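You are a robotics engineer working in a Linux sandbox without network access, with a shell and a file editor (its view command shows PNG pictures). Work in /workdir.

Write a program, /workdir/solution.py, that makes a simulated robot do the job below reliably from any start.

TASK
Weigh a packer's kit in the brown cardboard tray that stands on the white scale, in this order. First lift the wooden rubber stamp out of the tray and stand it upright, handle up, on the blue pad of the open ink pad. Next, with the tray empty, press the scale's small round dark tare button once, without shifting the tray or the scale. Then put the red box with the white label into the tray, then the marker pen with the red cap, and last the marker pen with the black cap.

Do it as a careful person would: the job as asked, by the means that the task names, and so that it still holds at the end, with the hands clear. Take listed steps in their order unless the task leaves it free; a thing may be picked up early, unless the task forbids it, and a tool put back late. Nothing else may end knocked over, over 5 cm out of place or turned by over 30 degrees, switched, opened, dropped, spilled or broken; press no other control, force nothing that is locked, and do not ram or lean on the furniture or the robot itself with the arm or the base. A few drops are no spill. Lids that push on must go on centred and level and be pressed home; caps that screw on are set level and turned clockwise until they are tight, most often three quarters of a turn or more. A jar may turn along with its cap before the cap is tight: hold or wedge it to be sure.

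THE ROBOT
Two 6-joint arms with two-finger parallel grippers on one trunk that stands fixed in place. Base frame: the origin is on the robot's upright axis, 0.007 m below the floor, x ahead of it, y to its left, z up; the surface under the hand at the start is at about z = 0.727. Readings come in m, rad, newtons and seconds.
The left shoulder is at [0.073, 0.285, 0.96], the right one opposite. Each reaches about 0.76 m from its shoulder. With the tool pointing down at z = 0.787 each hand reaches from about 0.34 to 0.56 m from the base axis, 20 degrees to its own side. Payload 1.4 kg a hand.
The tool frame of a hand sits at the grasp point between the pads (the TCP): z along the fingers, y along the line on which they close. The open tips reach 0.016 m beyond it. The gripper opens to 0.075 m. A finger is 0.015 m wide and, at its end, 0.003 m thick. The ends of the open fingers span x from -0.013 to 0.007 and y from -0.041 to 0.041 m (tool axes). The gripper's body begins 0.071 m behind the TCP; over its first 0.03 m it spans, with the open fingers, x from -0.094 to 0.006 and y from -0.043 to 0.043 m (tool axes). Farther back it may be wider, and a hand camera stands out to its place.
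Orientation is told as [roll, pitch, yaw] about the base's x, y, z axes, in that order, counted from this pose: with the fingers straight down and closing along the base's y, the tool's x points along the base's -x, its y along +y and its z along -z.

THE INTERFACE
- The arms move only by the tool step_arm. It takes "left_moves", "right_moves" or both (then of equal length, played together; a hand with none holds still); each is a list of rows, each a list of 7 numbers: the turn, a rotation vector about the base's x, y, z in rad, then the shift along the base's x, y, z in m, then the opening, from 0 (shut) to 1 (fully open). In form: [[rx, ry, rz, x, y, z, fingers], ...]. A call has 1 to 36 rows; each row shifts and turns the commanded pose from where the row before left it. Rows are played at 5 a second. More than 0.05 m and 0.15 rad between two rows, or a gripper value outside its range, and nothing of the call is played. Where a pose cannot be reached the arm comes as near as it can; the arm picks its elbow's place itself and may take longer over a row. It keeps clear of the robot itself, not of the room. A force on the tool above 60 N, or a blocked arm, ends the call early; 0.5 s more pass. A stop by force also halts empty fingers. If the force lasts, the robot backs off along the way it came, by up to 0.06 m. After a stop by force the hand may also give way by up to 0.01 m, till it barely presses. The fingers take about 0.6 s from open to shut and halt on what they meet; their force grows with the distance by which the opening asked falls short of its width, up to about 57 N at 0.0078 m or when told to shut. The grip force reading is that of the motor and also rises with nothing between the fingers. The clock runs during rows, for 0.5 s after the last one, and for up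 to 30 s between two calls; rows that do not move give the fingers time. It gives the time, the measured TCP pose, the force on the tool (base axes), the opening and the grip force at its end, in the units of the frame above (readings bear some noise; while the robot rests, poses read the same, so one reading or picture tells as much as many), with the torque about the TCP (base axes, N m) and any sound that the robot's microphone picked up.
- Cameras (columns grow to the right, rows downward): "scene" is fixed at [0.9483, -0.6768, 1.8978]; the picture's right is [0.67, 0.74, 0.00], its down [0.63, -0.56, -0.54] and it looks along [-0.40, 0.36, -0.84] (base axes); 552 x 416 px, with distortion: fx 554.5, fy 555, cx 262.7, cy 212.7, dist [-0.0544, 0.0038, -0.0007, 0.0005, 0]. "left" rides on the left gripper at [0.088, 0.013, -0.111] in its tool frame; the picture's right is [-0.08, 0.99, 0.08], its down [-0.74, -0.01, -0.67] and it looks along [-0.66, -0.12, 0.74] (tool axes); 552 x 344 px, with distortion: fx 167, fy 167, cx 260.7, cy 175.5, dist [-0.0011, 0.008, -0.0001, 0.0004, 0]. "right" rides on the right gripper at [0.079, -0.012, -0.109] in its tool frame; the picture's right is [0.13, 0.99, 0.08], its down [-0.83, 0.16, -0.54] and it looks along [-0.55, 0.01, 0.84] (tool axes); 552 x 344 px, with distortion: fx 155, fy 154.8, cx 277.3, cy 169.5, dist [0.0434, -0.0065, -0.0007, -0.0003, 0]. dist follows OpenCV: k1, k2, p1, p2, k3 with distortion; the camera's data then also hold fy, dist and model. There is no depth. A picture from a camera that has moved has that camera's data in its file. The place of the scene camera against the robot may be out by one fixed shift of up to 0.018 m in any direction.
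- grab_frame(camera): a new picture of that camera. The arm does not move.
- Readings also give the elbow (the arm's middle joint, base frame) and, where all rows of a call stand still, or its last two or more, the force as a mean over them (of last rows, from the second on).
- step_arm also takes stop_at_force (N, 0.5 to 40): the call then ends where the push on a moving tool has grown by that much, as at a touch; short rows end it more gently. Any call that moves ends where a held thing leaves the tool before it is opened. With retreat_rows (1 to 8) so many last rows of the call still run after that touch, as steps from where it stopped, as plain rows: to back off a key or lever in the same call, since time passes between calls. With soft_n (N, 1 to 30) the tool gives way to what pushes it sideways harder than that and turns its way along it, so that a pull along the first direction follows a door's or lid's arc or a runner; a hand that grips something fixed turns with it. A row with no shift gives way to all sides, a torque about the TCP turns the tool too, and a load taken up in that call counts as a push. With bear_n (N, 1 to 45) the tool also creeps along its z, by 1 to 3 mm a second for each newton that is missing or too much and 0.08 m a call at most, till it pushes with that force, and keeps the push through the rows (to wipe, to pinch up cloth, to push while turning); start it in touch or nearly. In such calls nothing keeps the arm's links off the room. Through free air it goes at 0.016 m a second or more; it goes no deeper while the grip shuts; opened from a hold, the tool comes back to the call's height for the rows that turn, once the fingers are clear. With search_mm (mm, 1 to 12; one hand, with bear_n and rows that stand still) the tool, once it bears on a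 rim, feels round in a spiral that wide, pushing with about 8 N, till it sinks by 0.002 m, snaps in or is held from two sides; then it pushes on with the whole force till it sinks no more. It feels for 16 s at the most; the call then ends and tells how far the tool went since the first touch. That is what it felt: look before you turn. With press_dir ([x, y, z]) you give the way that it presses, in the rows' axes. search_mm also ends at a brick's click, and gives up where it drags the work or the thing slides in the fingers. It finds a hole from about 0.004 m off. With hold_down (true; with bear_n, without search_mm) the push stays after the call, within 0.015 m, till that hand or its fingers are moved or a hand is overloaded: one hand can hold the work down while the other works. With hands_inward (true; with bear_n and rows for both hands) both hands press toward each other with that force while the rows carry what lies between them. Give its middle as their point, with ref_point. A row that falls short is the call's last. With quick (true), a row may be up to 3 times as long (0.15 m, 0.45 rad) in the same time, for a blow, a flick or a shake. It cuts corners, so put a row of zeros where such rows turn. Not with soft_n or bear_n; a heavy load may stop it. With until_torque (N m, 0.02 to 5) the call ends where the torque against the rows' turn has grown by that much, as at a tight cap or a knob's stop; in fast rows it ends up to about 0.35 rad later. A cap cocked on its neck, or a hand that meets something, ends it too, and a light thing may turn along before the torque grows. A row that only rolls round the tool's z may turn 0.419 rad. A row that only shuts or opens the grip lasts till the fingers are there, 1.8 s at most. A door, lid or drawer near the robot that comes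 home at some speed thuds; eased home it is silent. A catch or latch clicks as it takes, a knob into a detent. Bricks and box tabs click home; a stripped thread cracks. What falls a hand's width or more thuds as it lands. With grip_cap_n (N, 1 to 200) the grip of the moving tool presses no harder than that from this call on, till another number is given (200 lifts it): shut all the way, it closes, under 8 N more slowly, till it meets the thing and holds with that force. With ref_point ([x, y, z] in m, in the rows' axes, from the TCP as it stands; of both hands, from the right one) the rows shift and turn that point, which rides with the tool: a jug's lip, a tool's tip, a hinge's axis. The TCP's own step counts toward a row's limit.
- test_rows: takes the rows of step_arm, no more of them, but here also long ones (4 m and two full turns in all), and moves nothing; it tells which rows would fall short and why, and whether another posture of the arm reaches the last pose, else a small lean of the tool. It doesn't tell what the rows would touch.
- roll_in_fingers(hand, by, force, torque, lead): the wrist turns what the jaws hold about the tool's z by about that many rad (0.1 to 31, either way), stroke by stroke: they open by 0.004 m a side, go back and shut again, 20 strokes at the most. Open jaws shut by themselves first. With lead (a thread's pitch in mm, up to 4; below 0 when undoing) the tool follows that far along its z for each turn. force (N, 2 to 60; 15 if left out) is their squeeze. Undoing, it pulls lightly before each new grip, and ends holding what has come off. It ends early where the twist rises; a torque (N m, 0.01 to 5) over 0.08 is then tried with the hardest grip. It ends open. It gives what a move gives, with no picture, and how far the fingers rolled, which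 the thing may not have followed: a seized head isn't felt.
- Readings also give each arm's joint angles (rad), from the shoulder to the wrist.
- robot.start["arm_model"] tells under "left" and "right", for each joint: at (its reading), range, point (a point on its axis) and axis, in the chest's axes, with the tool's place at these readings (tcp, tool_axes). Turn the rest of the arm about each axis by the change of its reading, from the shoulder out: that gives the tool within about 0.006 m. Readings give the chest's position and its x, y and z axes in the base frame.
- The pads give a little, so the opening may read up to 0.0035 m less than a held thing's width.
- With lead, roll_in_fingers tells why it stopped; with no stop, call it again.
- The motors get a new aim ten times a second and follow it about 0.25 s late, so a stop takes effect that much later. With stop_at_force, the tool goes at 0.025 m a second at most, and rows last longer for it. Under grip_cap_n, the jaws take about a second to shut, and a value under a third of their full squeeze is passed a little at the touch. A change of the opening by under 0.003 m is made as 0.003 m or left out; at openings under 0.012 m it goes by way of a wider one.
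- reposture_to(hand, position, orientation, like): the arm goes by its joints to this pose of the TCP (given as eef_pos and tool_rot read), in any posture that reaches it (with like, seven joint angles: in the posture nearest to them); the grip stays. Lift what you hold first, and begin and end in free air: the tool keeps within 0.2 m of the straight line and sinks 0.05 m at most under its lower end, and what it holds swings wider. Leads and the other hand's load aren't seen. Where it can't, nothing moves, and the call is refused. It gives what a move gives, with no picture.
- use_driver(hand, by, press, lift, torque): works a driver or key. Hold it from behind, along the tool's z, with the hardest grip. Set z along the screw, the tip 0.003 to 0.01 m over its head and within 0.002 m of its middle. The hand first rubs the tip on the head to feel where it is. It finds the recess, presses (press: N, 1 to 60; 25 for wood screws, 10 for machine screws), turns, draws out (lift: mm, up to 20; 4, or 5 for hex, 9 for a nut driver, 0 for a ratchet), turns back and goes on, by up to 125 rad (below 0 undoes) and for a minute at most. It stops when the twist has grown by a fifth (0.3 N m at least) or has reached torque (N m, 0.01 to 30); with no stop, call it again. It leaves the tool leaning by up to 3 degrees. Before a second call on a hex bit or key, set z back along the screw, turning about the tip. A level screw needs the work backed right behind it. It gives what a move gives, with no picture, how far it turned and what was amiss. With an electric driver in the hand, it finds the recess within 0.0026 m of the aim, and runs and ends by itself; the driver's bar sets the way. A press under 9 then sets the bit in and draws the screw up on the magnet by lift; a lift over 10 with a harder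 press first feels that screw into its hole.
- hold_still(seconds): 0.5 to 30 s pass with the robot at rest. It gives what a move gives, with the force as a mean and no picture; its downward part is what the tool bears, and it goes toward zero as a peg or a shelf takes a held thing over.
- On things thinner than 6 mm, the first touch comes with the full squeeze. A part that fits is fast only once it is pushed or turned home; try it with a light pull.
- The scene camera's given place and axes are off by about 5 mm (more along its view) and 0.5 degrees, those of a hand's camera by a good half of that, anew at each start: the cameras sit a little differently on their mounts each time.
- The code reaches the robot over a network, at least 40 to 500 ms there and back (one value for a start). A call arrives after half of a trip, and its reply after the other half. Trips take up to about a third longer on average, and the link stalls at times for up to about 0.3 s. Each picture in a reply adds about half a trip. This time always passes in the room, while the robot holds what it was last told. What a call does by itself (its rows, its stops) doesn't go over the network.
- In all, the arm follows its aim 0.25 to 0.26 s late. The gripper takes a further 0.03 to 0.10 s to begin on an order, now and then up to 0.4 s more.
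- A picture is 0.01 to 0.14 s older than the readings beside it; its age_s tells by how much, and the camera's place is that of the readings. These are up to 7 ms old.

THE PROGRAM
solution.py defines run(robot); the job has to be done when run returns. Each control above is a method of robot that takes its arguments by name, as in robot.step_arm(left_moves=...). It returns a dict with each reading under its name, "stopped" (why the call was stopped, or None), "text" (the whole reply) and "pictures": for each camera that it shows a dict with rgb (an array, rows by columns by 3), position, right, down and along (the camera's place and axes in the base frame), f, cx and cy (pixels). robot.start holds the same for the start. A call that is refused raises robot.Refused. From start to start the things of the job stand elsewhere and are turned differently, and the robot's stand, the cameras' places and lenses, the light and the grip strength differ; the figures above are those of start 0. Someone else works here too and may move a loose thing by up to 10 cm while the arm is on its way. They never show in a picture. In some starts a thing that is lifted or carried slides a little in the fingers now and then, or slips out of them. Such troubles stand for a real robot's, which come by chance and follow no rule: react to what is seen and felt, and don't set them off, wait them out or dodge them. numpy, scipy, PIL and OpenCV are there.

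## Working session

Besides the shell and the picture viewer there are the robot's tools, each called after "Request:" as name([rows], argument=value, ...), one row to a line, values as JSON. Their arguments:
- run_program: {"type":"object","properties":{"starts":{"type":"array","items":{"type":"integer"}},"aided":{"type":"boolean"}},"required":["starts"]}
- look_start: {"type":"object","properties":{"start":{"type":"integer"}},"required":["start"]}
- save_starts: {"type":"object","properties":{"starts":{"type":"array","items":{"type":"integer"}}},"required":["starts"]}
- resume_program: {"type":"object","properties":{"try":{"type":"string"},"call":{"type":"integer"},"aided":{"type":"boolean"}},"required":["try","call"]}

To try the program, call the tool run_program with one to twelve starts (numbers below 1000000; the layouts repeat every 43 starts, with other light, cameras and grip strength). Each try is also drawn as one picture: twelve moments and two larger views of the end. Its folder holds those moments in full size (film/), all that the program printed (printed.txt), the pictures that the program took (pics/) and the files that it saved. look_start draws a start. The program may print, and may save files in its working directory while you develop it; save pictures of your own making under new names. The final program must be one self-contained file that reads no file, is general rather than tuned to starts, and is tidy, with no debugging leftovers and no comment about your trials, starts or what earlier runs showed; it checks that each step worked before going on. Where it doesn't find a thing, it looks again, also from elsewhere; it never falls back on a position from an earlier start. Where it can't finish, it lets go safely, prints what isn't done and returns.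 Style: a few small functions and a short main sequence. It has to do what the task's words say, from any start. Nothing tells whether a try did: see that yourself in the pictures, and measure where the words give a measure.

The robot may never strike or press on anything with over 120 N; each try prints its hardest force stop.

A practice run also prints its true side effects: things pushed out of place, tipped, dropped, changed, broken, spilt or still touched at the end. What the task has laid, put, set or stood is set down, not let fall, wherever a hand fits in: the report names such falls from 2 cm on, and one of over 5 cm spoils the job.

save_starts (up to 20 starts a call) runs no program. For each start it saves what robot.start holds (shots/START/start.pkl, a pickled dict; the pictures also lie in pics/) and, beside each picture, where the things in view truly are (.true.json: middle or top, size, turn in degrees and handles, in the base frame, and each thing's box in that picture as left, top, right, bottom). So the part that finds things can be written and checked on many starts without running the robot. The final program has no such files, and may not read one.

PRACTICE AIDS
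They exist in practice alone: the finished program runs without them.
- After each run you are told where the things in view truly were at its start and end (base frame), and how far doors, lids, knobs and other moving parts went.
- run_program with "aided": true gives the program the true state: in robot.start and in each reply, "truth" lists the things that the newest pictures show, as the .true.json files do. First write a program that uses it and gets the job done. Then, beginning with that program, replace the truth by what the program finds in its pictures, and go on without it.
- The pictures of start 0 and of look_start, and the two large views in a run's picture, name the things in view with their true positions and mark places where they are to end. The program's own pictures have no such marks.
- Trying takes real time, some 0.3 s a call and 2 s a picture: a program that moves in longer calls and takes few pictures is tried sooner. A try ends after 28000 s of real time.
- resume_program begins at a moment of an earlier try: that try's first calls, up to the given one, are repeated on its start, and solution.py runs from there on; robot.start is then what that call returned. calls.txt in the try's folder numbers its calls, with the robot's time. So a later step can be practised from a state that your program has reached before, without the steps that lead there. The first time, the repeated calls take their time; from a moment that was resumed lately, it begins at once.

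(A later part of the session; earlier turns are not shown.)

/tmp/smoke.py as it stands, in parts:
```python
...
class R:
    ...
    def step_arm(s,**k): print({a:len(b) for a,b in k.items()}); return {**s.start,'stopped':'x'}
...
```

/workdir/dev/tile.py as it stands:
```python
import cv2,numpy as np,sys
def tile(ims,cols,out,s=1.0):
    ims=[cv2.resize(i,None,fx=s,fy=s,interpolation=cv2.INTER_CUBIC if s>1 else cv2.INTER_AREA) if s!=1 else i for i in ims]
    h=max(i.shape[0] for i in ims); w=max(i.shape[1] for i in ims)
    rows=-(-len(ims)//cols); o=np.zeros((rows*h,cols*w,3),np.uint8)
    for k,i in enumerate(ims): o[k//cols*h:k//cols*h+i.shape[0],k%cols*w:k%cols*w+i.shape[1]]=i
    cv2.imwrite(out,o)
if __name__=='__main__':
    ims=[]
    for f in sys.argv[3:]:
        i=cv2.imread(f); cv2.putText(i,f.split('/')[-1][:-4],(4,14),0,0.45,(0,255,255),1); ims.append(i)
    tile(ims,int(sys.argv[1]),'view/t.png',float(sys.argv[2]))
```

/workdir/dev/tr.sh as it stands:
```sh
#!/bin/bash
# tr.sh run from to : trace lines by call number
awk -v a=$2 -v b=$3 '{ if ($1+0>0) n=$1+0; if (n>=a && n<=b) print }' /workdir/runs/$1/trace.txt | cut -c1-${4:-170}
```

Request:
run_program(starts=[128,86,88,89,91,92,94,96,98,99,100,116])

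```text
start 128: the program ran to its end; ended at 270 s after 162 calls; force stops 0; side effects: none; picture: runs/034_start128/film.png
truly, at the start (base frame, m): rubber stamp middle [0.4, -0.178, 0.787], turned 81.0 degrees; ink pad top [0.34, 0.032, 0.74], turned -84.0 degrees; packing scale tare button middle [0.28, -0.214, 0.745], slid to -0.0 (shut 0.0, open 0.002); sealed box of zip bags middle [0.274, -0.399, 0.743], turned 24.0 degrees; packing tray middle [0.4, -0.178, 0.769], turned 81.0 degrees; marker pen middle [0.535, -0.393, 0.735], turned 116.0 degrees; marker pen middle [0.529, 0.061, 0.735], turned 72.0 degrees; ink pad middle [0.376, 0.036, 0.734], turned -84.0 degrees; packing scale middle [0.374, -0.174, 0.735], turned -99.0 degrees
truly, at the end (base frame, m): rubber stamp middle [0.339, 0.032, 0.779], turned 94.0 degrees; ink pad top [0.34, 0.032, 0.74], turned -84.0 degrees; packing scale tare button middle [0.28, -0.214, 0.745], slid to -0.0 (shut 0.0, open 0.002); sealed box of zip bags middle [0.417, -0.18, 0.765], turned -9.0 degrees; packing tray middle [0.401, -0.178, 0.769], turned 81.0 degrees; marker pen middle [0.347, -0.171, 0.756], turned -98.0 degrees; marker pen middle [0.368, -0.171, 0.757], turned 82.0 degrees; packing scale middle [0.374, -0.174, 0.735], turned -99.0 degrees; wooden bench dog middle [0.592, -0.578, 0.749], turned 92.0 degrees
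truly, parts that move: packing scale tare button slides from 0 (shut) to 2 (open) mm: -0 at the start, -0 to 1.3 on the way, -0 at the end
Done.
calls 162 robot time 266.3 cpu 60

start 86: the program ran to its end; ended at 313 s after 178 calls; force stops 0; side effects: none; picture: runs/034_start86/film.png
truly, at the start (base frame, m): rubber stamp middle [0.422, -0.249, 0.788], turned 85.0 degrees; ink pad top [0.493, -0.004, 0.741], turned 35.0 degrees; packing scale tare button middle [0.306, -0.295, 0.746], slid to -0.0 (shut 0.0, open 0.002); sealed box of zip bags middle [0.337, -0.469, 0.744], turned -38.0 degrees; packing tray middle [0.422, -0.249, 0.77], turned 85.0 degrees; marker pen middle [0.61, -0.459, 0.736], turned 92.0 degrees; marker pen middle [0.675, -0.068, 0.736], turned -72.0 degrees; packing scale middle [0.396, -0.247, 0.736], turned -95.0 degrees; ink pad middle [0.472, 0.026, 0.735], turned 35.0 degrees
truly, at the end (base frame, m): rubber stamp middle [0.493, -0.003, 0.78], turned 34.0 degrees; ink pad top [0.493, -0.004, 0.741], turned 35.0 degrees; packing scale tare button middle [0.306, -0.295, 0.746], slid to -0.0 (shut 0.0, open 0.002); sealed box of zip bags middle [0.4, -0.248, 0.766], turned -3.0 degrees; packing tray middle [0.418, -0.249, 0.77], turned 86.0 degrees; marker pen middle [0.471, -0.253, 0.757], turned 86.0 degrees; marker pen middle [0.447, -0.252, 0.757], turned -96.0 degrees; packing scale middle [0.396, -0.247, 0.736], turned -95.0 degrees; wooden bench dog middle [0.581, -0.676, 0.75], turned 84.0 degrees
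truly, parts that move: packing scale tare button slides from 0 (shut) to 2 (open) mm: -0 at the start, -0 to 1.1 on the way, -0 at the end
Done.
calls 178 robot time 300.0 cpu 81

start 88: the program ran to its end; ended at 443 s after 184 calls; force stops 0; side effects: none; picture: runs/034_start88/film.png
truly, at the start (base frame, m): rubber stamp middle [0.34, 0.005, 0.779], turned 101.0 degrees; ink pad top [0.285, 0.239, 0.732], turned 90.0 degrees; packing scale tare button middle [0.24, -0.07, 0.737], slid to -0.0 (shut 0.0, open 0.002); sealed box of zip bags middle [0.326, -0.212, 0.736], turned -92.0 degrees; packing tray middle [0.34, 0.005, 0.761], turned 101.0 degrees; marker pen middle [0.645, -0.18, 0.727], turned -100.0 degrees; marker pen middle [0.438, 0.267, 0.727], turned -138.0 degrees; packing scale middle [0.315, 0.0, 0.727], turned -79.0 degrees; ink pad middle [0.249, 0.239, 0.726], turned 90.0 degrees
truly, at the end (base frame, m): rubber stamp middle [0.286, 0.238, 0.771], turned 89.0 degrees; ink pad top [0.285, 0.239, 0.732], turned 90.0 degrees; packing scale tare button middle [0.24, -0.07, 0.737], slid to -0.0 (shut 0.0, open 0.002); sealed box of zip bags middle [0.326, 0.0, 0.758], turned 10.0 degrees; packing tray middle [0.34, 0.005, 0.761], turned 101.0 degrees; marker pen middle [0.382, 0.015, 0.749], turned -85.0 degrees; marker pen middle [0.367, 0.015, 0.758], turned 100.0 degrees; ink pad middle [0.249, 0.239, 0.726], turned 90.0 degrees
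truly, parts that move: packing scale tare button slides from 0 (shut) to 2 (open) mm: -0 at the start, -0 to 1.6 on the way, -0 at the end
Another go is needed: the fingers did not get down round the black pen.
Done.
calls 184 robot time 427.3 cpu 122

start 89: the program ran to its end; ended at 415 s after 213 calls; force stops 0; side effects: bag box broken; picture: runs/034_start89/film.png
truly, at the start (base frame, m): rubber stamp middle [0.383, 0.04, 0.772], turned 98.0 degrees; ink pad top [0.305, 0.244, 0.725], turned -13.0 degrees; packing scale tare button middle [0.28, -0.031, 0.73], slid to -0.0 (shut 0.0, open 0.002); sealed box of zip bags middle [0.366, -0.219, 0.728], turned 136.0 degrees; packing tray middle [0.383, 0.04, 0.754], turned 98.0 degrees; marker pen middle [0.574, -0.187, 0.72], turned 158.0 degrees; marker pen middle [0.488, 0.357, 0.72], turned -15.0 degrees; packing scale middle [0.357, 0.036, 0.72], turned -82.0 degrees; ink pad middle [0.313, 0.279, 0.719], turned -13.0 degrees
truly, at the end (base frame, m): rubber stamp middle [0.305, 0.243, 0.764], turned 167.0 degrees; ink pad top [0.305, 0.244, 0.725], turned -13.0 degrees; packing scale tare button middle [0.28, -0.031, 0.73], slid to -0.0 (shut 0.0, open 0.002); sealed box of zip bags middle [0.416, -0.266, 0.728], turned 137.0 degrees; packing tray middle [0.383, 0.04, 0.754], turned 98.0 degrees; marker pen middle [0.574, -0.187, 0.72], turned 158.0 degrees; marker pen middle [0.488, 0.357, 0.72], turned -15.0 degrees; ink pad middle [0.313, 0.279, 0.719], turned -13.0 degrees
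truly, parts that move: packing scale tare button slides from 0 (shut) to 2 (open) mm: -0 at the start, -0 to 0.9 on the way, -0 at the end
Another go is needed: the fingers missed the box.
Another go is needed: the fingers missed the box.
Another go is needed: the fingers missed the box.
Another go is needed: the fingers missed the box.
Another go is needed: the fingers missed the box.
Another go is needed: the fingers missed the box.
Another go is needed: the fingers missed the box.
Giving up: the box has not got to the tray
Not done: put the box into the tray; put the red pen into the tray; put the black pen into the tray; check the result
calls 213 robot time 415.0 cpu 134

start 91: the program ran to its end; ended at 416 s after 172 calls; force stops 0; side effects: none; picture: runs/034_start91/film.png
truly, at the start (base frame, m): rubber stamp middle [0.396, 0.027, 0.771], turned 87.0 degrees; ink pad top [0.432, 0.247, 0.724], turned 118.0 degrees; packing scale tare button middle [0.281, -0.022, 0.729], slid to -0.0 (shut 0.0, open 0.002); sealed box of zip bags middle [0.356, -0.236, 0.728], turned 24.0 degrees; packing tray middle [0.396, 0.027, 0.753], turned 87.0 degrees; marker pen middle [0.61, -0.242, 0.719], turned -34.0 degrees; marker pen middle [0.547, 0.345, 0.719], turned 173.0 degrees; ink pad middle [0.4, 0.23, 0.718], turned 118.0 degrees; packing scale middle [0.37, 0.028, 0.719], turned -93.0 degrees
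truly, at the end (base frame, m): rubber stamp middle [0.433, 0.247, 0.763], turned 119.0 degrees; ink pad top [0.432, 0.247, 0.724], turned 118.0 degrees; packing scale tare button middle [0.281, -0.022, 0.729], slid to -0.0 (shut 0.0, open 0.002); sealed box of zip bags middle [0.38, 0.028, 0.75], turned 177.0 degrees; packing tray middle [0.396, 0.026, 0.753], turned 87.0 degrees; marker pen middle [0.43, 0.027, 0.741], turned 89.0 degrees; marker pen middle [0.449, 0.025, 0.741], turned 88.0 degrees; ink pad middle [0.4, 0.23, 0.718], turned 118.0 degrees; wooden bench dog middle [0.643, -0.559, 0.733], turned 89.0 degrees
truly, parts that move: packing scale tare button slides from 0 (shut) to 2 (open) mm: -0 at the start, -0 to 1.4 on the way, -0 at the end
Done.
calls 172 robot time 406.5 cpu 104

start 92: the program ran to its end; ended at 358 s after 173 calls; force stops 0; side effects: none; picture: runs/034_start92/film.png
truly, at the start (base frame, m): rubber stamp middle [0.438, -0.108, 0.778], turned 97.0 degrees; ink pad top [0.432, 0.176, 0.731], turned 47.0 degrees; packing scale tare button middle [0.333, -0.177, 0.736], slid to -0.0 (shut 0.0, open 0.002); sealed box of zip bags middle [0.456, -0.385, 0.735], turned 12.0 degrees; packing tray middle [0.438, -0.108, 0.76], turned 97.0 degrees; marker pen middle [0.664, -0.333, 0.726], turned -103.0 degrees; marker pen middle [0.65, 0.101, 0.726], turned -138.0 degrees; packing scale middle [0.412, -0.112, 0.726], turned -83.0 degrees; ink pad middle [0.406, 0.201, 0.725], turned 47.0 degrees
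truly, at the end (base frame, m): rubber stamp middle [0.432, 0.177, 0.77], turned 47.0 degrees; ink pad top [0.432, 0.176, 0.731], turned 47.0 degrees; packing scale tare button middle [0.333, -0.177, 0.736], slid to -0.0 (shut 0.0, open 0.002); sealed box of zip bags middle [0.453, -0.105, 0.757], turned 7.0 degrees; packing tray middle [0.438, -0.108, 0.76], turned 97.0 degrees; marker pen middle [0.385, -0.114, 0.748], turned -81.0 degrees; marker pen middle [0.405, -0.11, 0.747], turned 99.0 degrees; ink pad middle [0.406, 0.2, 0.725], turned 47.0 degrees; wooden bench dog middle [0.614, -0.548, 0.74], turned 88.0 degrees; packing scale middle [0.412, -0.112, 0.726], turned -83.0 degrees
truly, parts that move: packing scale tare button slides from 0 (shut) to 2 (open) mm: -0 at the start, -0 to 1.8 on the way, -0 at the end
Done.
calls 173 robot time 352.9 cpu 90

start 94: the program ran to its end; ended at 369 s after 182 calls; force stops 0; side effects: none; picture: runs/034_start94/film.png
truly, at the start (base frame, m): rubber stamp middle [0.438, 0.05, 0.786], turned 85.0 degrees; ink pad top [0.383, 0.232, 0.739], turned -96.0 degrees; packing scale tare button middle [0.322, 0.004, 0.744], slid to -0.0 (shut 0.0, open 0.002); sealed box of zip bags middle [0.481, -0.216, 0.743], turned -98.0 degrees; packing tray middle [0.438, 0.05, 0.768], turned 85.0 degrees; marker pen middle [0.588, -0.136, 0.734], turned 80.0 degrees; marker pen middle [0.664, 0.171, 0.734], turned -6.0 degrees; ink pad middle [0.419, 0.228, 0.733], turned -96.0 degrees; packing scale middle [0.412, 0.052, 0.734], turned -95.0 degrees
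truly, at the end (base frame, m): rubber stamp middle [0.383, 0.232, 0.778], turned 84.0 degrees; ink pad top [0.383, 0.232, 0.739], turned -96.0 degrees; packing scale tare button middle [0.322, 0.004, 0.744], slid to -0.0 (shut 0.0, open 0.002); sealed box of zip bags middle [0.426, 0.051, 0.765], turned -5.0 degrees; packing tray middle [0.442, 0.05, 0.768], turned 85.0 degrees; marker pen middle [0.494, 0.044, 0.755], turned 85.0 degrees; marker pen middle [0.474, 0.042, 0.755], turned -95.0 degrees; ink pad middle [0.419, 0.228, 0.733], turned -96.0 degrees; wooden bench dog middle [0.646, -0.581, 0.748], turned 90.0 degrees
truly, parts that move: packing scale tare button slides from 0 (shut) to 2 (open) mm: -0 at the start, -0 to 1.2 on the way, -0 at the end
Done.
calls 182 robot time 357.0 cpu 82

start 96: the program ran to its end; ended at 387 s after 182 calls; force stops 0; side effects: none; picture: runs/034_start96/film.png
truly, at the start (base frame, m): rubber stamp middle [0.521, 0.093, 0.785], turned 75.0 degrees; ink pad top [0.486, 0.282, 0.738], turned 64.0 degrees; packing scale tare button middle [0.398, 0.069, 0.743], slid to -0.0 (shut 0.0, open 0.002); sealed box of zip bags middle [0.423, -0.231, 0.742], turned -40.0 degrees; packing tray middle [0.521, 0.093, 0.767], turned 75.0 degrees; marker pen middle [0.589, -0.112, 0.733], turned -179.0 degrees; marker pen middle [0.68, 0.173, 0.733], turned -111.0 degrees; ink pad middle [0.453, 0.298, 0.732], turned 64.0 degrees; packing scale middle [0.496, 0.1, 0.733], turned -105.0 degrees
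truly, at the end (base frame, m): rubber stamp middle [0.486, 0.282, 0.777], turned 65.0 degrees; ink pad top [0.486, 0.282, 0.738], turned 64.0 degrees; packing scale tare button middle [0.398, 0.069, 0.743], slid to -0.0 (shut 0.0, open 0.002); sealed box of zip bags middle [0.504, 0.099, 0.764], turned -15.0 degrees; packing tray middle [0.52, 0.094, 0.767], turned 75.0 degrees; marker pen middle [0.564, 0.083, 0.754], turned -102.0 degrees; marker pen middle [0.545, 0.086, 0.754], turned -104.0 degrees; ink pad middle [0.453, 0.298, 0.732], turned 64.0 degrees; wooden bench dog middle [0.623, -0.484, 0.747], turned 89.0 degrees
truly, parts that move: packing scale tare button slides from 0 (shut) to 2 (open) mm: -0 at the start, -0 to 0.8 on the way, -0 at the end
The black pen was let go inside the tray and shows nowhere else, so it lies hidden there.
Done.
calls 182 robot time 334.3 cpu 146

start 98: the program ran to its end; ended at 676 s after 318 calls; force stops 0; side effects: none; picture: runs/034_start98/film.png
truly, at the start (base frame, m): rubber stamp middle [0.539, -0.07, 0.787], turned 74.0 degrees; ink pad top [0.431, 0.156, 0.74], turned -80.0 degrees; packing scale tare button middle [0.416, -0.091, 0.745], slid to -0.0 (shut 0.0, open 0.002); sealed box of zip bags middle [0.394, -0.347, 0.744], turned 167.0 degrees; packing tray middle [0.539, -0.07, 0.769], turned 74.0 degrees; marker pen middle [0.622, -0.259, 0.735], turned -176.0 degrees; marker pen middle [0.662, 0.055, 0.735], turned -21.0 degrees; ink pad middle [0.467, 0.163, 0.734], turned -80.0 degrees; packing scale middle [0.514, -0.063, 0.735], turned -106.0 degrees
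truly, at the end (base frame, m): rubber stamp middle [0.433, 0.157, 0.779], turned 98.0 degrees; ink pad top [0.431, 0.156, 0.74], turned -80.0 degrees; packing scale tare button middle [0.416, -0.091, 0.745], slid to -0.0 (shut 0.0, open 0.002); sealed box of zip bags middle [0.521, -0.07, 0.766], turned 164.0 degrees; packing tray middle [0.536, -0.075, 0.769], turned 73.0 degrees; marker pen middle [0.566, -0.083, 0.757], turned -106.0 degrees; marker pen middle [0.587, -0.093, 0.758], turned -107.0 degrees; ink pad middle [0.467, 0.163, 0.734], turned -80.0 degrees; wooden bench dog middle [0.611, -0.633, 0.749], turned 86.0 degrees
truly, parts that move: packing scale tare button slides from 0 (shut) to 2 (open) mm: -0 at the start, -0 to 0.9 on the way, -0 at the end
Another go is needed: the box cannot be set down as it is held.
Another go is needed: the box cannot be set down as it is held.
Another go is needed: the box cannot be set down as it is held.
Done.
calls 318 robot time 673.0 cpu 235

start 99: the program ran to its end; ended at 556 s after 243 calls; force stops 0; side effects: none; picture: runs/034_start99/film.png
truly, at the start (base frame, m): rubber stamp middle [0.449, -0.129, 0.775], turned 87.0 degrees; ink pad top [0.383, 0.052, 0.728], turned -26.0 degrees; packing scale tare button middle [0.334, -0.177, 0.734], slid to -0.0 (shut 0.0, open 0.002); sealed box of zip bags middle [0.339, -0.324, 0.732], turned -69.0 degrees; packing tray middle [0.449, -0.129, 0.757], turned 87.0 degrees; marker pen middle [0.658, -0.205, 0.724], turned 166.0 degrees; marker pen middle [0.692, 0.147, 0.724], turned -107.0 degrees; ink pad middle [0.399, 0.085, 0.722], turned -26.0 degrees; packing scale middle [0.423, -0.127, 0.723], turned -93.0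 degrees
truly, at the end (base frame, m): rubber stamp middle [0.387, 0.056, 0.768], turned 154.0 degrees; ink pad top [0.383, 0.052, 0.729], turned -26.0 degrees; packing scale tare button middle [0.334, -0.177, 0.734], slid to -0.0 (shut 0.0, open 0.002); sealed box of zip bags middle [0.433, -0.128, 0.754], turned -3.0 degrees; packing tray middle [0.45, -0.129, 0.757], turned 87.0 degrees; marker pen middle [0.49, -0.131, 0.745], turned -94.0 degrees; marker pen middle [0.503, -0.133, 0.758], turned -94.0 degrees; wooden bench dog middle [0.629, -0.584, 0.737], turned 88.0 degrees; packing scale middle [0.423, -0.127, 0.723], turned -93.0 degrees
truly, parts that move: packing scale tare button slides from 0 (shut) to 2 (open) mm: -0 at the start, -0 to 1.1 on the way, -0 at the end
Another go is needed: stopped in row 30 (right hand): the held thing left the tool; the commanded pose is now the measured one.
Another go is needed: no hand could take the red pen where it lay.
Another go is needed: no hand could take the red pen where it lay.
Done.
calls 243 robot time 547.3 cpu 168

start 100: the program ran to its end; ended at 400 s after 175 calls; force stops 0; side effects: none; picture: runs/034_start100/film.png
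truly, at the start (base frame, m): rubber stamp middle [0.396, 0.469, 0.778], turned 126.0 degrees; ink pad top [0.174, 0.497, 0.731], turned 134.0 degrees; packing scale tare button middle [0.338, 0.359, 0.736], slid to -0.0 (shut 0.0, open 0.002); sealed box of zip bags middle [0.51, 0.287, 0.735], turned -125.0 degrees; packing tray middle [0.396, 0.469, 0.76], turned 126.0 degrees; marker pen middle [0.591, 0.431, 0.726], turned -18.0 degrees; marker pen middle [0.463, 0.781, 0.726], turned -62.0 degrees; packing scale middle [0.375, 0.454, 0.726], turned -54.0 degrees; ink pad middle [0.148, 0.472, 0.725], turned 134.0 degrees
truly, at the end (base frame, m): rubber stamp middle [0.173, 0.496, 0.77], turned 134.0 degrees; ink pad top [0.174, 0.497, 0.731], turned 134.0 degrees; packing scale tare button middle [0.338, 0.359, 0.736], slid to -0.0 (shut 0.0, open 0.002); sealed box of zip bags middle [0.383, 0.462, 0.757], turned -144.0 degrees; packing tray middle [0.397, 0.469, 0.76], turned 126.0 degrees; marker pen middle [0.421, 0.485, 0.748], turned -54.0 degrees; marker pen middle [0.442, 0.497, 0.749], turned -55.0 degrees; packing scale middle [0.375, 0.454, 0.726], turned -54.0 degrees; ink pad middle [0.148, 0.472, 0.725], turned 134.0 degrees; batch card middle [0.37, 0.785, 0.717], its own corners [[0.297, 0.801, 0.717], [0.39, 0.714, 0.717], [0.442, 0.77, 0.717], [0.349, 0.856, 0.717]], 100% lying open
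truly, parts that move: packing scale tare button slides from 0 (shut) to 2 (open) mm: -0 at the start, -0 to 0.9 on the way, -0 at the end
Done.
calls 175 robot time 388.0 cpu 114

start 116: the program ran to its end; ended at 336 s after 183 calls; force stops 0; side effects: none; picture: runs/034_start116/film.png
truly, at the start (base frame, m): rubber stamp middle [0.539, 0.014, 0.78], turned 97.0 degrees; ink pad top [0.41, 0.25, 0.733], turned -137.0 degrees; packing scale tare button middle [0.434, -0.054, 0.738], slid to -0.0 (shut 0.0, open 0.002); sealed box of zip bags middle [0.483, -0.26, 0.737], turned -110.0 degrees; packing tray middle [0.539, 0.014, 0.762], turned 97.0 degrees; marker pen middle [0.776, -0.242, 0.728], turned -150.0 degrees; marker pen middle [0.697, 0.196, 0.728], turned -73.0 degrees; ink pad middle [0.435, 0.224, 0.727], turned -137.0 degrees; packing scale middle [0.513, 0.011, 0.728], turned -83.0 degrees
truly, at the end (base frame, m): rubber stamp middle [0.41, 0.25, 0.772], turned 45.0 degrees; ink pad top [0.41, 0.25, 0.733], turned -137.0 degrees; packing scale tare button middle [0.434, -0.054, 0.738], slid to -0.0 (shut 0.0, open 0.002); sealed box of zip bags middle [0.512, 0.008, 0.759], turned 8.0 degrees; packing tray middle [0.535, 0.008, 0.762], turned 95.0 degrees; marker pen middle [0.587, 0.01, 0.75], turned -86.0 degrees; marker pen middle [0.567, 0.009, 0.75], turned -87.0 degrees; ink pad middle [0.435, 0.224, 0.727], turned -137.0 degrees
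truly, parts that move: packing scale tare button slides from 0 (shut) to 2 (open) mm: -0 at the start, -0 to 1.6 on the way, -0 at the end
Done.
calls 183 robot time 329.3 cpu 89
```

```bash
cd /workdir; dev/tr.sh 034_start89 60 135 200; cat dev/gf.py; cat dev/replay.py
```

```text
62 PLAN box ('right', '(0 0 21|90 0 -180)', array([19.,  0.,  3., 29.]))
64   fingers 0.0744 0.1 F [-1.1, -1.4, -1.4] t 116.1
66 look right box True 0/1 tra0.90 ink0.63 box0.98 sca0.94 sta0.70 (366 -225 743|136 0 0) err[-1.4 0.9 -2.2 -0.6 -9.7 16.1]
69 look right box True 0/1 tra0.87 ink0.33 box0.96 sca0.93 sta0.76 (367 -226 743|136 0 0) err[-1.5 0.8 -2.2 0.5 -10.5 16.0]
75   crept [0.1 -0.3 -0.3 -0.0 0.4 -0.5] F [-4.2, -1.3, 2.2]
   ! 76 {'heard': 'crack'}
78   fingers 0.0612 5.9 F [-1.3, 0.0, 1.5] t 136.8
Another go is needed: the fingers missed the box.
81   fingers 0.0752 0.0 F [0.2, -1.0, 1.0] t 140.9
85 look right box True 3/5 1/5 tra0.88 ink0.53 box0.64 sca0.92 sta0.73 (373 -230 743|135 0 0) err[-1.5 0.8 -2.3 0.8 -10.2 15.1]
85 PLAN box ('right', '(0 0 21|90 0 -180)', array([18.,  1.,  1., 30.]))
87 look right box True 3/5 1/5 tra0.89 ink0.61 box0.64 sca0.94 sta0.73 (372 -230 743|135 0 0) err[-1.4 0.8 -2.4 0.8 -11.5 14.9]
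90 look right box True 4/5 1/5 tra0.89 ink0.33 box0.65 sca0.93 sta0.73 (373 -231 743|135 0 0) err[-1.4 0.7 -2.5 1.1 -12.5 15.6]
96   crept [0.1 -0.5 -0.0 1.5 0.9 0.2] F [-2.3, 0.2, 1.6]
98   fingers 0.0608 5.9 F [-3.2, -0.8, 1.3] t 181.0
Another go is needed: the fingers missed the box.
101   fingers 0.0748 0.0 F [-0.6, 0.2, 1.1] t 185.0
105 look right box True 2/5 1/5 tra0.90 ink0.50 box0.65 sca0.95 sta0.69 (375 -233 743|135 0 0) err[-1.5 0.7 -2.3 0.8 -11.4 15.8]
105 PLAN box ('right', '(0 0 21|90 0 -180)', array([17.,  1.,  1., 30.]))
107 look right box True 4/5 1/5 tra0.90 ink0.62 box0.65 red0.17 sca0.94 sta0.74 (375 -233 743|135 0 0) err[-1.4 0.8 -2.5 0.9 -12.3 15.4]
110 look right box True 1/5 0/5 tra0.88 ink0.32 box0.68 sca0.93 sta0.78 (381 -239 743|135 0 0) err[-1.4 0.5 -2.5 0.9 -12.6 15.7]
116   crept [-0.2 -0.3 0.0 0.6 0.6 0.6] F [-5.6, -1.2, 1.7]
118   fingers 0.0604 5.7 F [-2.7, 0.0, 1.4] t 223.8
Another go is needed: the fingers missed the box.
121   fingers 0.0752 0.0 F [-3.6, -0.1, 1.7] t 228.0
125 look right box True 3/5 0/5 tra0.90 ink0.38 box0.64 red0.66 sca0.94 sta0.71 (384 -243 743|135 0 0) err[-1.3 0.8 -2.2 1.1 -10.9 15.1]
125 PLAN box ('right', '(0 0 21|90 0 -180)', array([15.,  1.,  1., 32.]))
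127 look right box True 1/5 1/5 tra0.90 ink0.61 box0.65 red0.76 bla0.10 sca0.96 sta0.76 (384 -242 743|135 0 0) err[-1.3 0.8 -2.5 1.1 -12.1 15.2]
130 look right box True 4/5 0/5 tra0.86 ink0.30 box0.67 sca0.94 sta0.75 (390 -249 743|135 0 0) err[-1.3 0.6 -2.6 1.0 -12.7 15.6]
import sys,pickle,glob,numpy as np
d=glob.glob('/workdir/runs/'+sys.argv[1])[-1]; L=pickle.load(open(d+'/log.pkl','rb'))
h=sys.argv[4]
for i,(k,a,r) in enumerate(l[:3] for l in L):
    if int(sys.argv[2])<=i<=int(sys.argv[3]) and h+'_finger_gap' in r:
        print(i,k,{x:y for x,y in (a or {}).items() if 'moves' not in x},np.round(np.array(r[h+'_eef_pos'])*1000,1),r[h+'_finger_gap'],r[h+'_grip_force'],r[h+'_force'],r[h+'_wrist_torque'],r.get('heard'),r['time_s'])
"""replay.py rundir [new] [call numbers to draw]: re-run a try's program on its logged replies"""
import sys,pickle,glob,numpy as np,cv2
sys.path.insert(0,'/workdir/dev')
from tile import tile
d=glob.glob('/workdir/runs/'+sys.argv[1])[-1]; L=pickle.load(open(d+'/log.pkl','rb')); want=[int(a) for a in sys.argv[2:] if a.isdigit()]
class R:
    Refused=type('Refused',(Exception,),{}); start=L[0][2]; i=0
    def __getattr__(s,k):
        def f(**a):
            s.i+=1
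            if want and s.i>max(want): raise KeyboardInterrupt
            if k=='step_arm' and L[s.i][0]!=k: s.i-=1; return [l for l in L[:s.i+1] if l[0]==k][-1][2]
            while L[s.i][0]!=k: s.i+=1
            return L[s.i][2]
        return f
r=R(); ims=[]
def _SHOW(n,view,things):
    if r.i in want:
        rgb=list(L[r.i][2]['pictures'].values())[0]['rgb']; s=1.5; im=cv2.resize(rgb[...,::-1],None,fx=s,fy=s,interpolation=cv2.INTER_CUBIC)
        for k in things:
            for u in view.project(G['visible_edges'](view,k,things)[0]): cv2.circle(im,tuple(np.round(((u+.5)*s-.5)*8).astype(int)),4,(0,255,0),-1,cv2.LINE_AA,3)
        cv2.putText(im,str(r.i),(4,18),0,.6,(0,255,255),2); ims.append(im)
src=''.join(open(f).read() for f in sorted(glob.glob('/workdir/src/*.py'))+['/workdir/dev/tail.py']) if 'new' in sys.argv else open(d+'/solution.py').read()
G={'_SHOW':_SHOW}; exec(compile(src,'sol','exec'),G)
try: G['run'](r)
except KeyboardInterrupt: pass
if ims: tile(ims,2,'/workdir/view/t.png')
```

View /workdir/runs/034_start89/film.png

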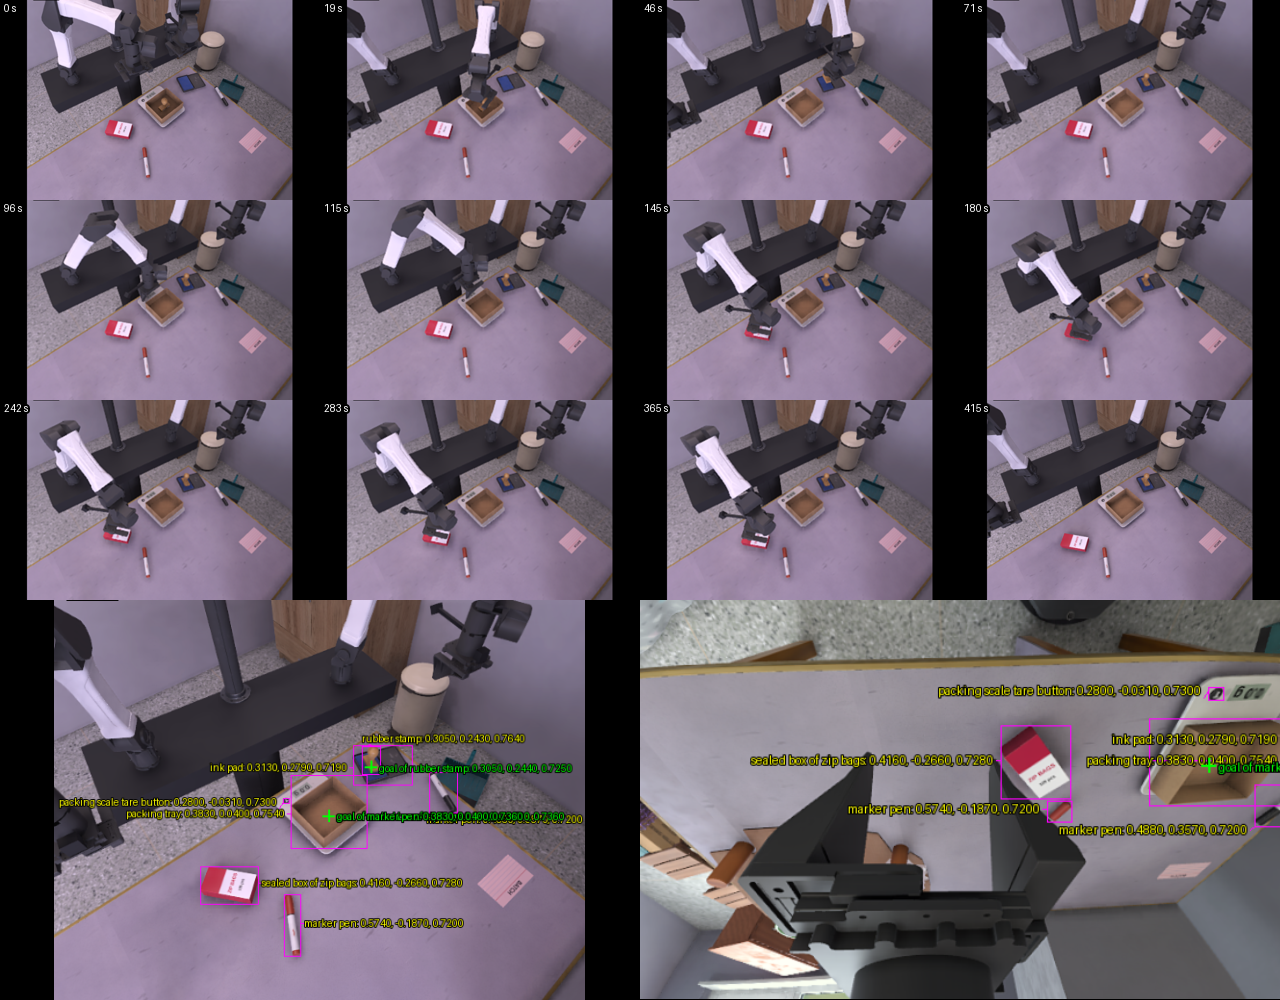

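```bash
cd /workdir; python dev/gf.py 034_start89 56 82 right; cat > dev/boxg.py <<'E'
import sys,pickle,glob,numpy as np
for d in sorted(sum([glob.glob('/workdir/runs/'+a) for a in sys.argv[1:]],[])):
    try: L=pickle.load(open(d+'/log.pkl','rb'))
    except Exception as e: continue
    for i,l in enumerate(L):
        k,a,r=l[:3]
        if a and a.get('grip_cap_n',99)<5:
            h='left' if 'left_moves' in a else 'right'
            print(d[-12:],i,h,[(L[j][2].get(h+'_finger_gap'),L[j][2].get(h+'_grip_force')) for j in range(i-2,i+4)],r.get('heard') or '', round(r['time_s']-L[i-1][2]['time_s'],1))
E
python dev/boxg.py '034*' '030*' '029*' '028*'
```

```text
56 step_arm {} [277.5 -20.7 747.9] 0.0 0.0 [-3.4, -2.8, 9.6] [-0.09, 0.03, -0.03] None 101.7
57 step_arm {} [277.3 -20.6 747.7] 0.0 0.2 [-4.1, -3.5, 11.3] [-0.04, 0.04, 0.01] None 102.7
58 step_arm {} [277.5 -20.7 747.4] 0.0 0.1 [-4.3, -2.9, 11.9] [-0.04, -0.01, 0.02] None 103.7
59 step_arm {} [277.4 -20.7 747.3] 0.0 0.0 [-3.2, -2.9, 12.5] [-0.12, 0.07, 0.0] None 104.8
60 step_arm {} [277.3 -20.6 747. ] 0.0 0.1 [-2.8, -2.8, 13.9] [-0.06, 0.06, 0.02] click 105.8
61 step_arm {} [278.7 -20.5 788.1] 0.0 0.0 [-0.5, 0.2, -2.5] [0.0, -0.09, -0.05] None 108.0
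62 step_arm {} [277.9 -20.3 806.1] 0.0 0.2 [-0.6, -0.7, -2.0] [0.04, -0.01, 0.02] None 109.2
63 step_arm {'grip_cap_n': 200} [278.5 -19.8 808.5] 0.0744 0.1 [-0.4, -0.4, -1.0] [0.04, 0.01, 0.01] None 115.0
64 hold_still {'seconds': 0.5} [278.5 -19.8 808.5] 0.0744 0.1 [-1.1, -1.4, -1.4] [0.0, 0.03, 0.02] None 116.1
65 step_arm {} [ 363.9 -209.6  830.3] 0.0744 0.1 [-3.6, -1.2, -0.2] [0.03, -0.03, 0.01] None 120.3
67 step_arm {} [ 367.1 -214.3  801.8] 0.0744 0.0 [-0.9, 0.6, 0.8] [-0.02, 0.02, -0.04] None 122.5
68 step_arm {} [ 368.1 -215.1  782.2] 0.0744 0.1 [0.1, 1.0, 2.7] [-0.04, 0.01, -0.08] None 123.9
70 step_arm {} [ 355.7 -204.3  779.5] 0.0744 0.1 [3.6, 1.7, -0.8] [0.0, 0.07, 0.01] None 126.1
71 step_arm {} [ 354.6 -204.9  765.4] 0.0744 0.0 [-1.5, -1.0, 1.1] [0.04, 0.05, 0.02] None 127.3
72 step_arm {} [ 356.2 -205.2  759.6] 0.0744 0.1 [0.5, -0.8, 2.4] [-0.04, 0.02, -0.02] None 128.4
73 step_arm {} [ 367.3 -216.   759.6] 0.0744 0.1 [-3.0, 0.6, 1.4] [-0.05, 0.0, -0.02] None 129.6
74 step_arm {} [ 371.8 -222.1  751.2] 0.0744 0.3 [-4.2, -0.3, 1.3] [-0.01, -0.03, -0.01] None 131.0
75 step_arm {} [ 372.6 -222.   747.8] 0.0744 0.0 [-4.2, -1.3, 2.2] [0.07, -0.04, -0.03] None 132.0
76 step_arm {'grip_cap_n': 1.5} [ 374.1 -222.9  747.6] 0.0632 0.3 [-4.5, -0.4, 2.0] [-0.02, -0.07, -0.01] crack 134.6
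77 hold_still {'seconds': 0.5} [ 374.4 -222.7  747.7] 0.0608 4.1 [0.1, 0.6, 0.4] [0.03, 0.09, 0.0] None 135.7
78 hold_still {'seconds': 0.5} [ 374.5 -222.1  747.7] 0.0612 5.9 [-1.3, 0.0, 1.5] [-0.02, 0.03, 0.03] None 136.8
79 hold_still {'seconds': 0.5} [ 374.5 -222.1  747.7] 0.0612 5.7 [0.4, -0.4, 0.6] [0.03, 0.03, 0.03] None 138.0
80 step_arm {} [ 374.5 -222.1  747.7] 0.0752 0.1 [0.2, -0.1, 1.3] [0.01, 0.05, -0.01] None 139.8
81 hold_still {'seconds': 0.5} [ 374.5 -222.1  747.7] 0.0752 0.0 [0.2, -1.0, 1.0] [0.02, 0.02, -0.03] None 140.9
82 step_arm {} [ 375.5 -221.7  760.9] 0.0752 0.2 [4.1, 1.4, -3.7] [0.02, 0.01, -0.01] None 142.1
028_start101 78 left [(0.075, 0.1), (0.075, 0.0), (0.0695, 2.1), (0.0695, 2.8), (0.0695, 2.3), (0.0695, 1.7)]  2.2
/028_start15 82 left [(0.0749, 0.0), (0.0749, 0.0), (0.0689, 6.4), (0.0689, 6.5), (0.0689, 6.7), (0.0689, 6.0)]  2.5
/028_start58 71 left [(0.0749, 0.7), (0.0749, 1.3), (0.0693, 6.0), (0.0693, 6.0), (0.0693, 5.4), (0.0693, 5.1)]  2.6
s/029_start1 66 right [(0.075, 0.0), (0.075, 0.0), (0.0696, 2.5), (0.0696, 2.2), (0.0696, 2.4), (0.0696, 2.6)]  2.2
/029_start11 70 right [(0.075, 0.1), (0.075, 0.0), (0.0694, 3.1), (0.0694, 2.9), (0.0694, 2.6), (0.0694, 2.9)]  2.0
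/029_start14 127 left [(0.075, 0.1), (0.075, 0.0), (0.0687, 5.9), (0.0687, 5.9), (0.0687, 4.9), (0.0687, 5.4)]  2.0
/029_start17 70 right [(0.0749, 0.0), (0.0749, 0.1), (0.0694, 3.7), (0.0694, 3.2), (0.0694, 3.3), (0.0694, 3.3)]  2.0
/029_start18 72 right [(0.0748, 0.0), (0.0748, 0.0), (0.0688, 5.7), (0.0688, 6.0), (0.0688, 5.6), (0.0688, 5.5)]  2.5
/029_start20 66 right [(0.0745, 0.3), (0.0745, 0.0), (0.0694, 4.7), (0.0694, 4.9), (0.0694, 5.0), (0.0694, 4.8)]  2.1
/029_start21 67 right [(0.0749, 0.1), (0.0749, 0.0), (0.0694, 2.3), (0.0694, 2.2), (0.0694, 2.4), (0.0694, 2.5)]  1.9
/029_start22 74 right [(0.0747, 0.0), (0.0747, 0.1), (0.0692, 5.9), (0.0692, 6.0), (0.0692, 6.5), (0.0692, 5.9)]  2.0
/029_start23 68 right [(0.0744, 0.0), (0.0744, 0.0), (0.0694, 5.3), (0.0694, 5.6), (0.0694, 6.2), (0.0694, 5.7)]  2.0
s/029_start4 69 right [(0.075, 0.1), (0.075, 0.0), (0.0696, 2.5), (0.0696, 3.5), (0.0696, 3.4), (0.0696, 3.2)]  2.2
s/029_start7 70 right [(0.0748, 0.4), (0.0748, 0.2), (0.0692, 6.6), (0.0692, 6.0), (0.0692, 6.1), (0.0692, 5.7)]  2.6
s/029_start9 68 right [(0.0745, 0.0), (0.0745, 0.3), (0.0691, 4.1), (0.0691, 3.6), (0.0691, 3.9), (0.0691, 3.2)]  1.9
/030_start24 71 right [(0.075, 0.1), (0.075, 0.1), (0.0695, 1.6), (0.0695, 1.4), (0.0692, 1.4), (0.0695, 1.6)]  1.8
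/030_start24 112 right [(0.075, 0.0), (0.075, 0.0), (0.0695, 1.5), (0.0695, 2.2), (0.0695, 2.4), (0.0695, 1.9)]  2.0
/030_start25 80 right [(0.075, 0.0), (0.075, 0.1), (0.0694, 1.8), (0.0694, 1.7), (0.0694, 2.0), (0.0694, 1.8)]  1.9
/030_start26 80 left [(0.075, 0.1), (0.075, 0.2), (0.0695, 2.8), (0.0695, 2.8), (0.0695, 3.1), (0.0695, 2.8)]  2.0
/030_start27 74 right [(0.0749, 0.1), (0.0749, 0.2), (0.0696, 2.5), (0.0696, 2.4), (0.0696, 2.7), (0.0696, 2.2)]  1.8
/030_start29 79 right [(0.0747, 0.1), (0.0747, 0.1), (0.0692, 5.9), (0.0692, 5.6), (0.0692, 5.7), (0.0692, 5.3)]  2.1
/030_start31 67 right [(0.0749, 0.2), (0.075, 0.4), (0.0692, 6.1), (0.0692, 5.9), (0.0387, 0.1), (0.0238, 0.1)]  2.5
/030_start31 96 right [(0.075, 0.1), (0.075, 0.1), (0.0696, 3.5), (0.0696, 3.5), (0.0696, 3.2), (0.0696, 3.4)]  1.9
/030_start32 68 right [(0.0749, 0.2), (0.0749, 0.0), (0.0696, 3.4), (0.0696, 3.4), (0.0696, 3.9), (0.0696, 4.0)]  2.5
/030_start37 71 right [(0.0748, 0.1), (0.0748, 0.2), (0.0683, 4.1), (0.0683, 3.8), (0.0683, 3.5), (0.0683, 4.1)]  2.3
/030_start38 71 left [(0.0748, 0.1), (0.0748, 0.0), (0.0692, 5.8), (0.0692, 5.4), (0.0692, 5.6), (0.0692, 5.5)]  2.6
/030_start39 66 right [(0.075, 0.1), (0.075, 0.0), (0.0696, 3.3), (0.0696, 2.9), (0.0696, 3.3), (0.0696, 3.5)]  2.2
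/030_start40 65 right [(0.0745, 0.1), (0.0745, 0.0), (0.0694, 4.6), (0.0694, 4.6), (0.0694, 4.8), (0.0694, 5.1)]  2.6
/030_start41 65 right [(0.0749, 0.1), (0.0749, 0.0), (0.0694, 6.0), (0.0694, 5.8), (0.0694, 5.8), (0.0694, 5.4)]  2.0
034_start100 77 left [(0.0749, 0.0), (0.0749, 0.0), (0.0696, 5.6), (0.0696, 5.8), (0.0696, 5.6), (0.0696, 5.7)]  2.3
034_start116 76 right [(0.0746, 0.1), (0.0746, 0.1), (0.069, 5.5), (0.069, 5.0), (0.069, 4.8), (0.069, 5.3)]  2.0
034_start128 66 right [(0.075, 0.0), (0.075, 0.0), (0.0694, 2.1), (0.0692, 1.7), (0.0692, 1.4), (0.0694, 2.3)]  2.0
/034_start86 71 right [(0.075, 0.2), (0.075, 0.2), (0.0696, 5.3), (0.0696, 5.5), (0.0696, 6.1), (0.0696, 5.4)]  2.0
/034_start88 64 right [(0.0751, 0.0), (0.0751, 0.0), (0.0696, 2.8), (0.0696, 2.5), (0.0696, 2.4), (0.0696, 1.9)]  2.2
/034_start89 76 right [(0.0744, 0.3), (0.0744, 0.0), (0.0632, 0.3), (0.0608, 4.1), (0.0612, 5.9), (0.0612, 5.7)] crack 2.6
/034_start89 97 right [(0.0752, 0.1), (0.0752, 0.1), (0.0608, 5.8), (0.0608, 5.9), (0.0608, 5.7), (0.0748, 0.1)]  3.1
/034_start89 117 right [(0.0748, 0.1), (0.0748, 0.5), (0.0604, 5.8), (0.0604, 5.7), (0.0604, 6.0), (0.0752, 0.0)]  3.2
/034_start89 137 right [(0.0752, 0.0), (0.0752, 0.1), (0.0608, 3.9), (0.0608, 2.8), (0.0608, 3.4), (0.0748, 0.0)]  2.6
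/034_start89 157 right [(0.0748, 0.0), (0.0748, 0.1), (0.06, 5.9), (0.06, 6.1), (0.06, 5.9), (0.0748, 0.0)]  2.6
/034_start89 178 right [(0.0752, 0.1), (0.0748, 0.1), (0.06, 5.4), (0.06, 5.7), (0.06, 5.2), (0.0752, 0.0)]  2.6
/034_start89 198 right [(0.0752, 0.0), (0.0752, 0.0), (0.06, 5.3), (0.06, 5.4), (0.06, 5.2), (0.0752, 0.1)]  2.6
/034_start91 68 right [(0.0746, 0.1), (0.0746, 0.1), (0.0694, 3.7), (0.0694, 3.8), (0.0694, 3.5), (0.0694, 3.0)]  2.4
/034_start92 69 right [(0.075, 0.1), (0.075, 0.0), (0.0698, 4.1), (0.0698, 4.5), (0.0698, 3.6), (0.0698, 4.0)]  2.2
/034_start94 69 right [(0.0751, 0.1), (0.0751, 0.0), (0.0696, 6.1), (0.0696, 5.9), (0.0696, 5.9), (0.0696, 5.9)]  2.1
/034_start96 74 right [(0.075, 0.0), (0.075, 0.1), (0.0698, 4.7), (0.0698, 4.6), (0.0698, 4.4), (0.0698, 4.1)]  2.2
/034_start98 77 right [(0.0745, 0.4), (0.0745, 0.3), (0.0697, 5.0), (0.0697, 5.6), (0.0697, 4.9), (0.0697, 5.1)]  2.2
/034_start98 119 right [(0.0751, 0.0), (0.0751, 0.1), (0.0697, 3.0), (0.0697, 3.1), (0.0697, 3.5), (0.0697, 3.3)]  2.0
/034_start98 166 right [(0.0749, 0.0), (0.0749, 0.4), (0.0697, 5.5), (0.0697, 5.3), (0.0697, 5.8), (0.0697, 5.7)]  2.1
/034_start98 208 right [(0.0751, 0.1), (0.0751, 0.1), (0.0698, 3.7), (0.0698, 3.9), (0.0698, 4.0), (0.0698, 3.9)]  2.0
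/034_start99 68 right [(0.0747, 0.3), (0.0747, 0.0), (0.0685, 4.6), (0.0685, 4.1), (0.0685, 4.0), (0.0685, 3.9)]  2.0
```

```bash
cd /workdir; cat > solution.py <<'E'
import numpy as np
def run(robot):
    h='right'
    def go(mm,n=3,**k):
        r=robot.step_arm(**{h+'_moves':[[0]*6+[min(mm/75,1)]]*n},**k); out=[r]
        for _ in range(3 if mm<74 else 0): out.append(robot.hold_still(seconds=0.5))
        hd=''.join(str(o.get('heard') or '') for o in out)
        print(mm,k,[(round(o[h+'_finger_gap']*1000,1),o[h+'_grip_force']) for o in out],hd)
        return 'crack' in hd
    for mm in (71.5,71,70.6,70.3,70,69.8,69.6,69.4,69.2,69,68.8,68.5,68,67,66):
        if go(mm,grip_cap_n=1): break
        go(75)
E
```

```text
(no output)
```

Request:
resume_program(try="034_start89", call=75)

```text
start 89: the program ran to its end; ended at 222 s after 75 calls; force stops 0; side effects: the hand isn't clear of bag box; picture: runs/035_start89/film.png
truly, at the start (base frame, m): rubber stamp middle [0.383, 0.04, 0.772], turned 98.0 degrees; ink pad top [0.305, 0.244, 0.725], turned -13.0 degrees; packing scale tare button middle [0.28, -0.031, 0.73], slid to -0.0 (shut 0.0, open 0.002); sealed box of zip bags middle [0.366, -0.219, 0.728], turned 136.0 degrees; packing tray middle [0.383, 0.04, 0.754], turned 98.0 degrees; marker pen middle [0.574, -0.187, 0.72], turned 158.0 degrees; marker pen middle [0.488, 0.357, 0.72], turned -15.0 degrees; packing scale middle [0.357, 0.036, 0.72], turned -82.0 degrees; ink pad middle [0.313, 0.279, 0.719], turned -13.0 degrees
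truly, at the end (base frame, m): rubber stamp middle [0.305, 0.243, 0.764], turned 167.0 degrees; ink pad top [0.305, 0.244, 0.725], turned -13.0 degrees; packing scale tare button middle [0.28, -0.031, 0.73], slid to -0.0 (shut 0.0, open 0.002); sealed box of zip bags middle [0.375, -0.227, 0.728], turned 136.0 degrees; packing tray middle [0.383, 0.04, 0.754], turned 98.0 degrees; marker pen middle [0.574, -0.187, 0.72], turned 158.0 degrees; marker pen middle [0.488, 0.357, 0.72], turned -15.0 degrees; packing scale middle [0.357, 0.036, 0.72], turned -82.0 degrees; ink pad middle [0.313, 0.279, 0.719], turned -13.0 degrees; wooden bench dog middle [0.683, -0.515, 0.734], turned 96.0 degrees
truly, parts that move: packing scale tare button slides from 0 (shut) to 2 (open) mm: -0 at the start, -0 to 0.9 on the way, -0 at the end
71.5 {'grip_cap_n': 1} [(70.4, 0.1), (70.4, 0.1), (70.4, 0.5), (70.4, 0.2)] 
75 {} [(74.4, 0.0)] 
71 {'grip_cap_n': 1} [(70.4, 0.8), (70.4, 0.2), (70.4, 0.5), (70.4, 0.3)] 
75 {} [(74.4, 0.1)] 
70.6 {'grip_cap_n': 1} [(69.2, 3.3), (69.2, 3.2), (69.2, 3.9), (69.2, 3.1)] 
75 {} [(75.2, 0.0)] 
70.3 {'grip_cap_n': 1} [(69.6, 2.7), (69.6, 2.3), (69.6, 2.3), (69.6, 2.7)] 
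75 {} [(75.2, 0.1)] 
70 {'grip_cap_n': 1} [(69.6, 2.2), (69.6, 2.4), (69.6, 2.6), (69.6, 2.4)] 
75 {} [(75.2, 0.1)] 
69.8 {'grip_cap_n': 1} [(69.6, 2.2), (69.6, 2.3), (69.6, 2.4), (69.6, 2.0)] 
75 {} [(75.2, 0.2)] 
69.6 {'grip_cap_n': 1} [(69.6, 2.3), (69.6, 2.4), (69.6, 2.6), (69.6, 2.6)] 
75 {} [(75.2, 0.1)] 
69.4 {'grip_cap_n': 1} [(69.6, 2.5), (69.6, 2.4), (69.6, 2.8), (69.6, 2.3)] 
75 {} [(75.2, 0.1)] 
69.2 {'grip_cap_n': 1} [(69.6, 2.6), (69.6, 2.5), (69.6, 2.2), (69.6, 2.6)] 
75 {} [(75.2, 0.0)] 
69 {'grip_cap_n': 1} [(69.6, 2.4), (69.6, 2.2), (69.6, 2.7), (69.6, 2.7)] 
75 {} [(75.2, 0.1)] 
68.8 {'grip_cap_n': 1} [(69.6, 2.5), (69.6, 2.7), (69.6, 3.0), (69.6, 2.4)] 
75 {} [(75.2, 0.0)] 
68.5 {'grip_cap_n': 1} [(69.6, 2.3), (69.6, 2.2), (69.6, 1.8), (69.6, 2.2)] 
75 {} [(75.2, 0.1)] 
68 {'grip_cap_n': 1} [(69.6, 2.8), (69.6, 1.9), (69.6, 3.0), (69.6, 2.4)] 
75 {} [(75.2, 0.1)] 
67 {'grip_cap_n': 1} [(69.6, 2.4), (69.6, 1.7), (69.6, 2.7), (69.6, 1.9)] 
75 {} [(75.2, 0.1)] 
66 {'grip_cap_n': 1} [(69.6, 2.3), (69.6, 2.9), (69.6, 2.7), (69.6, 2.3)] 
75 {} [(75.2, 0.0)]
```

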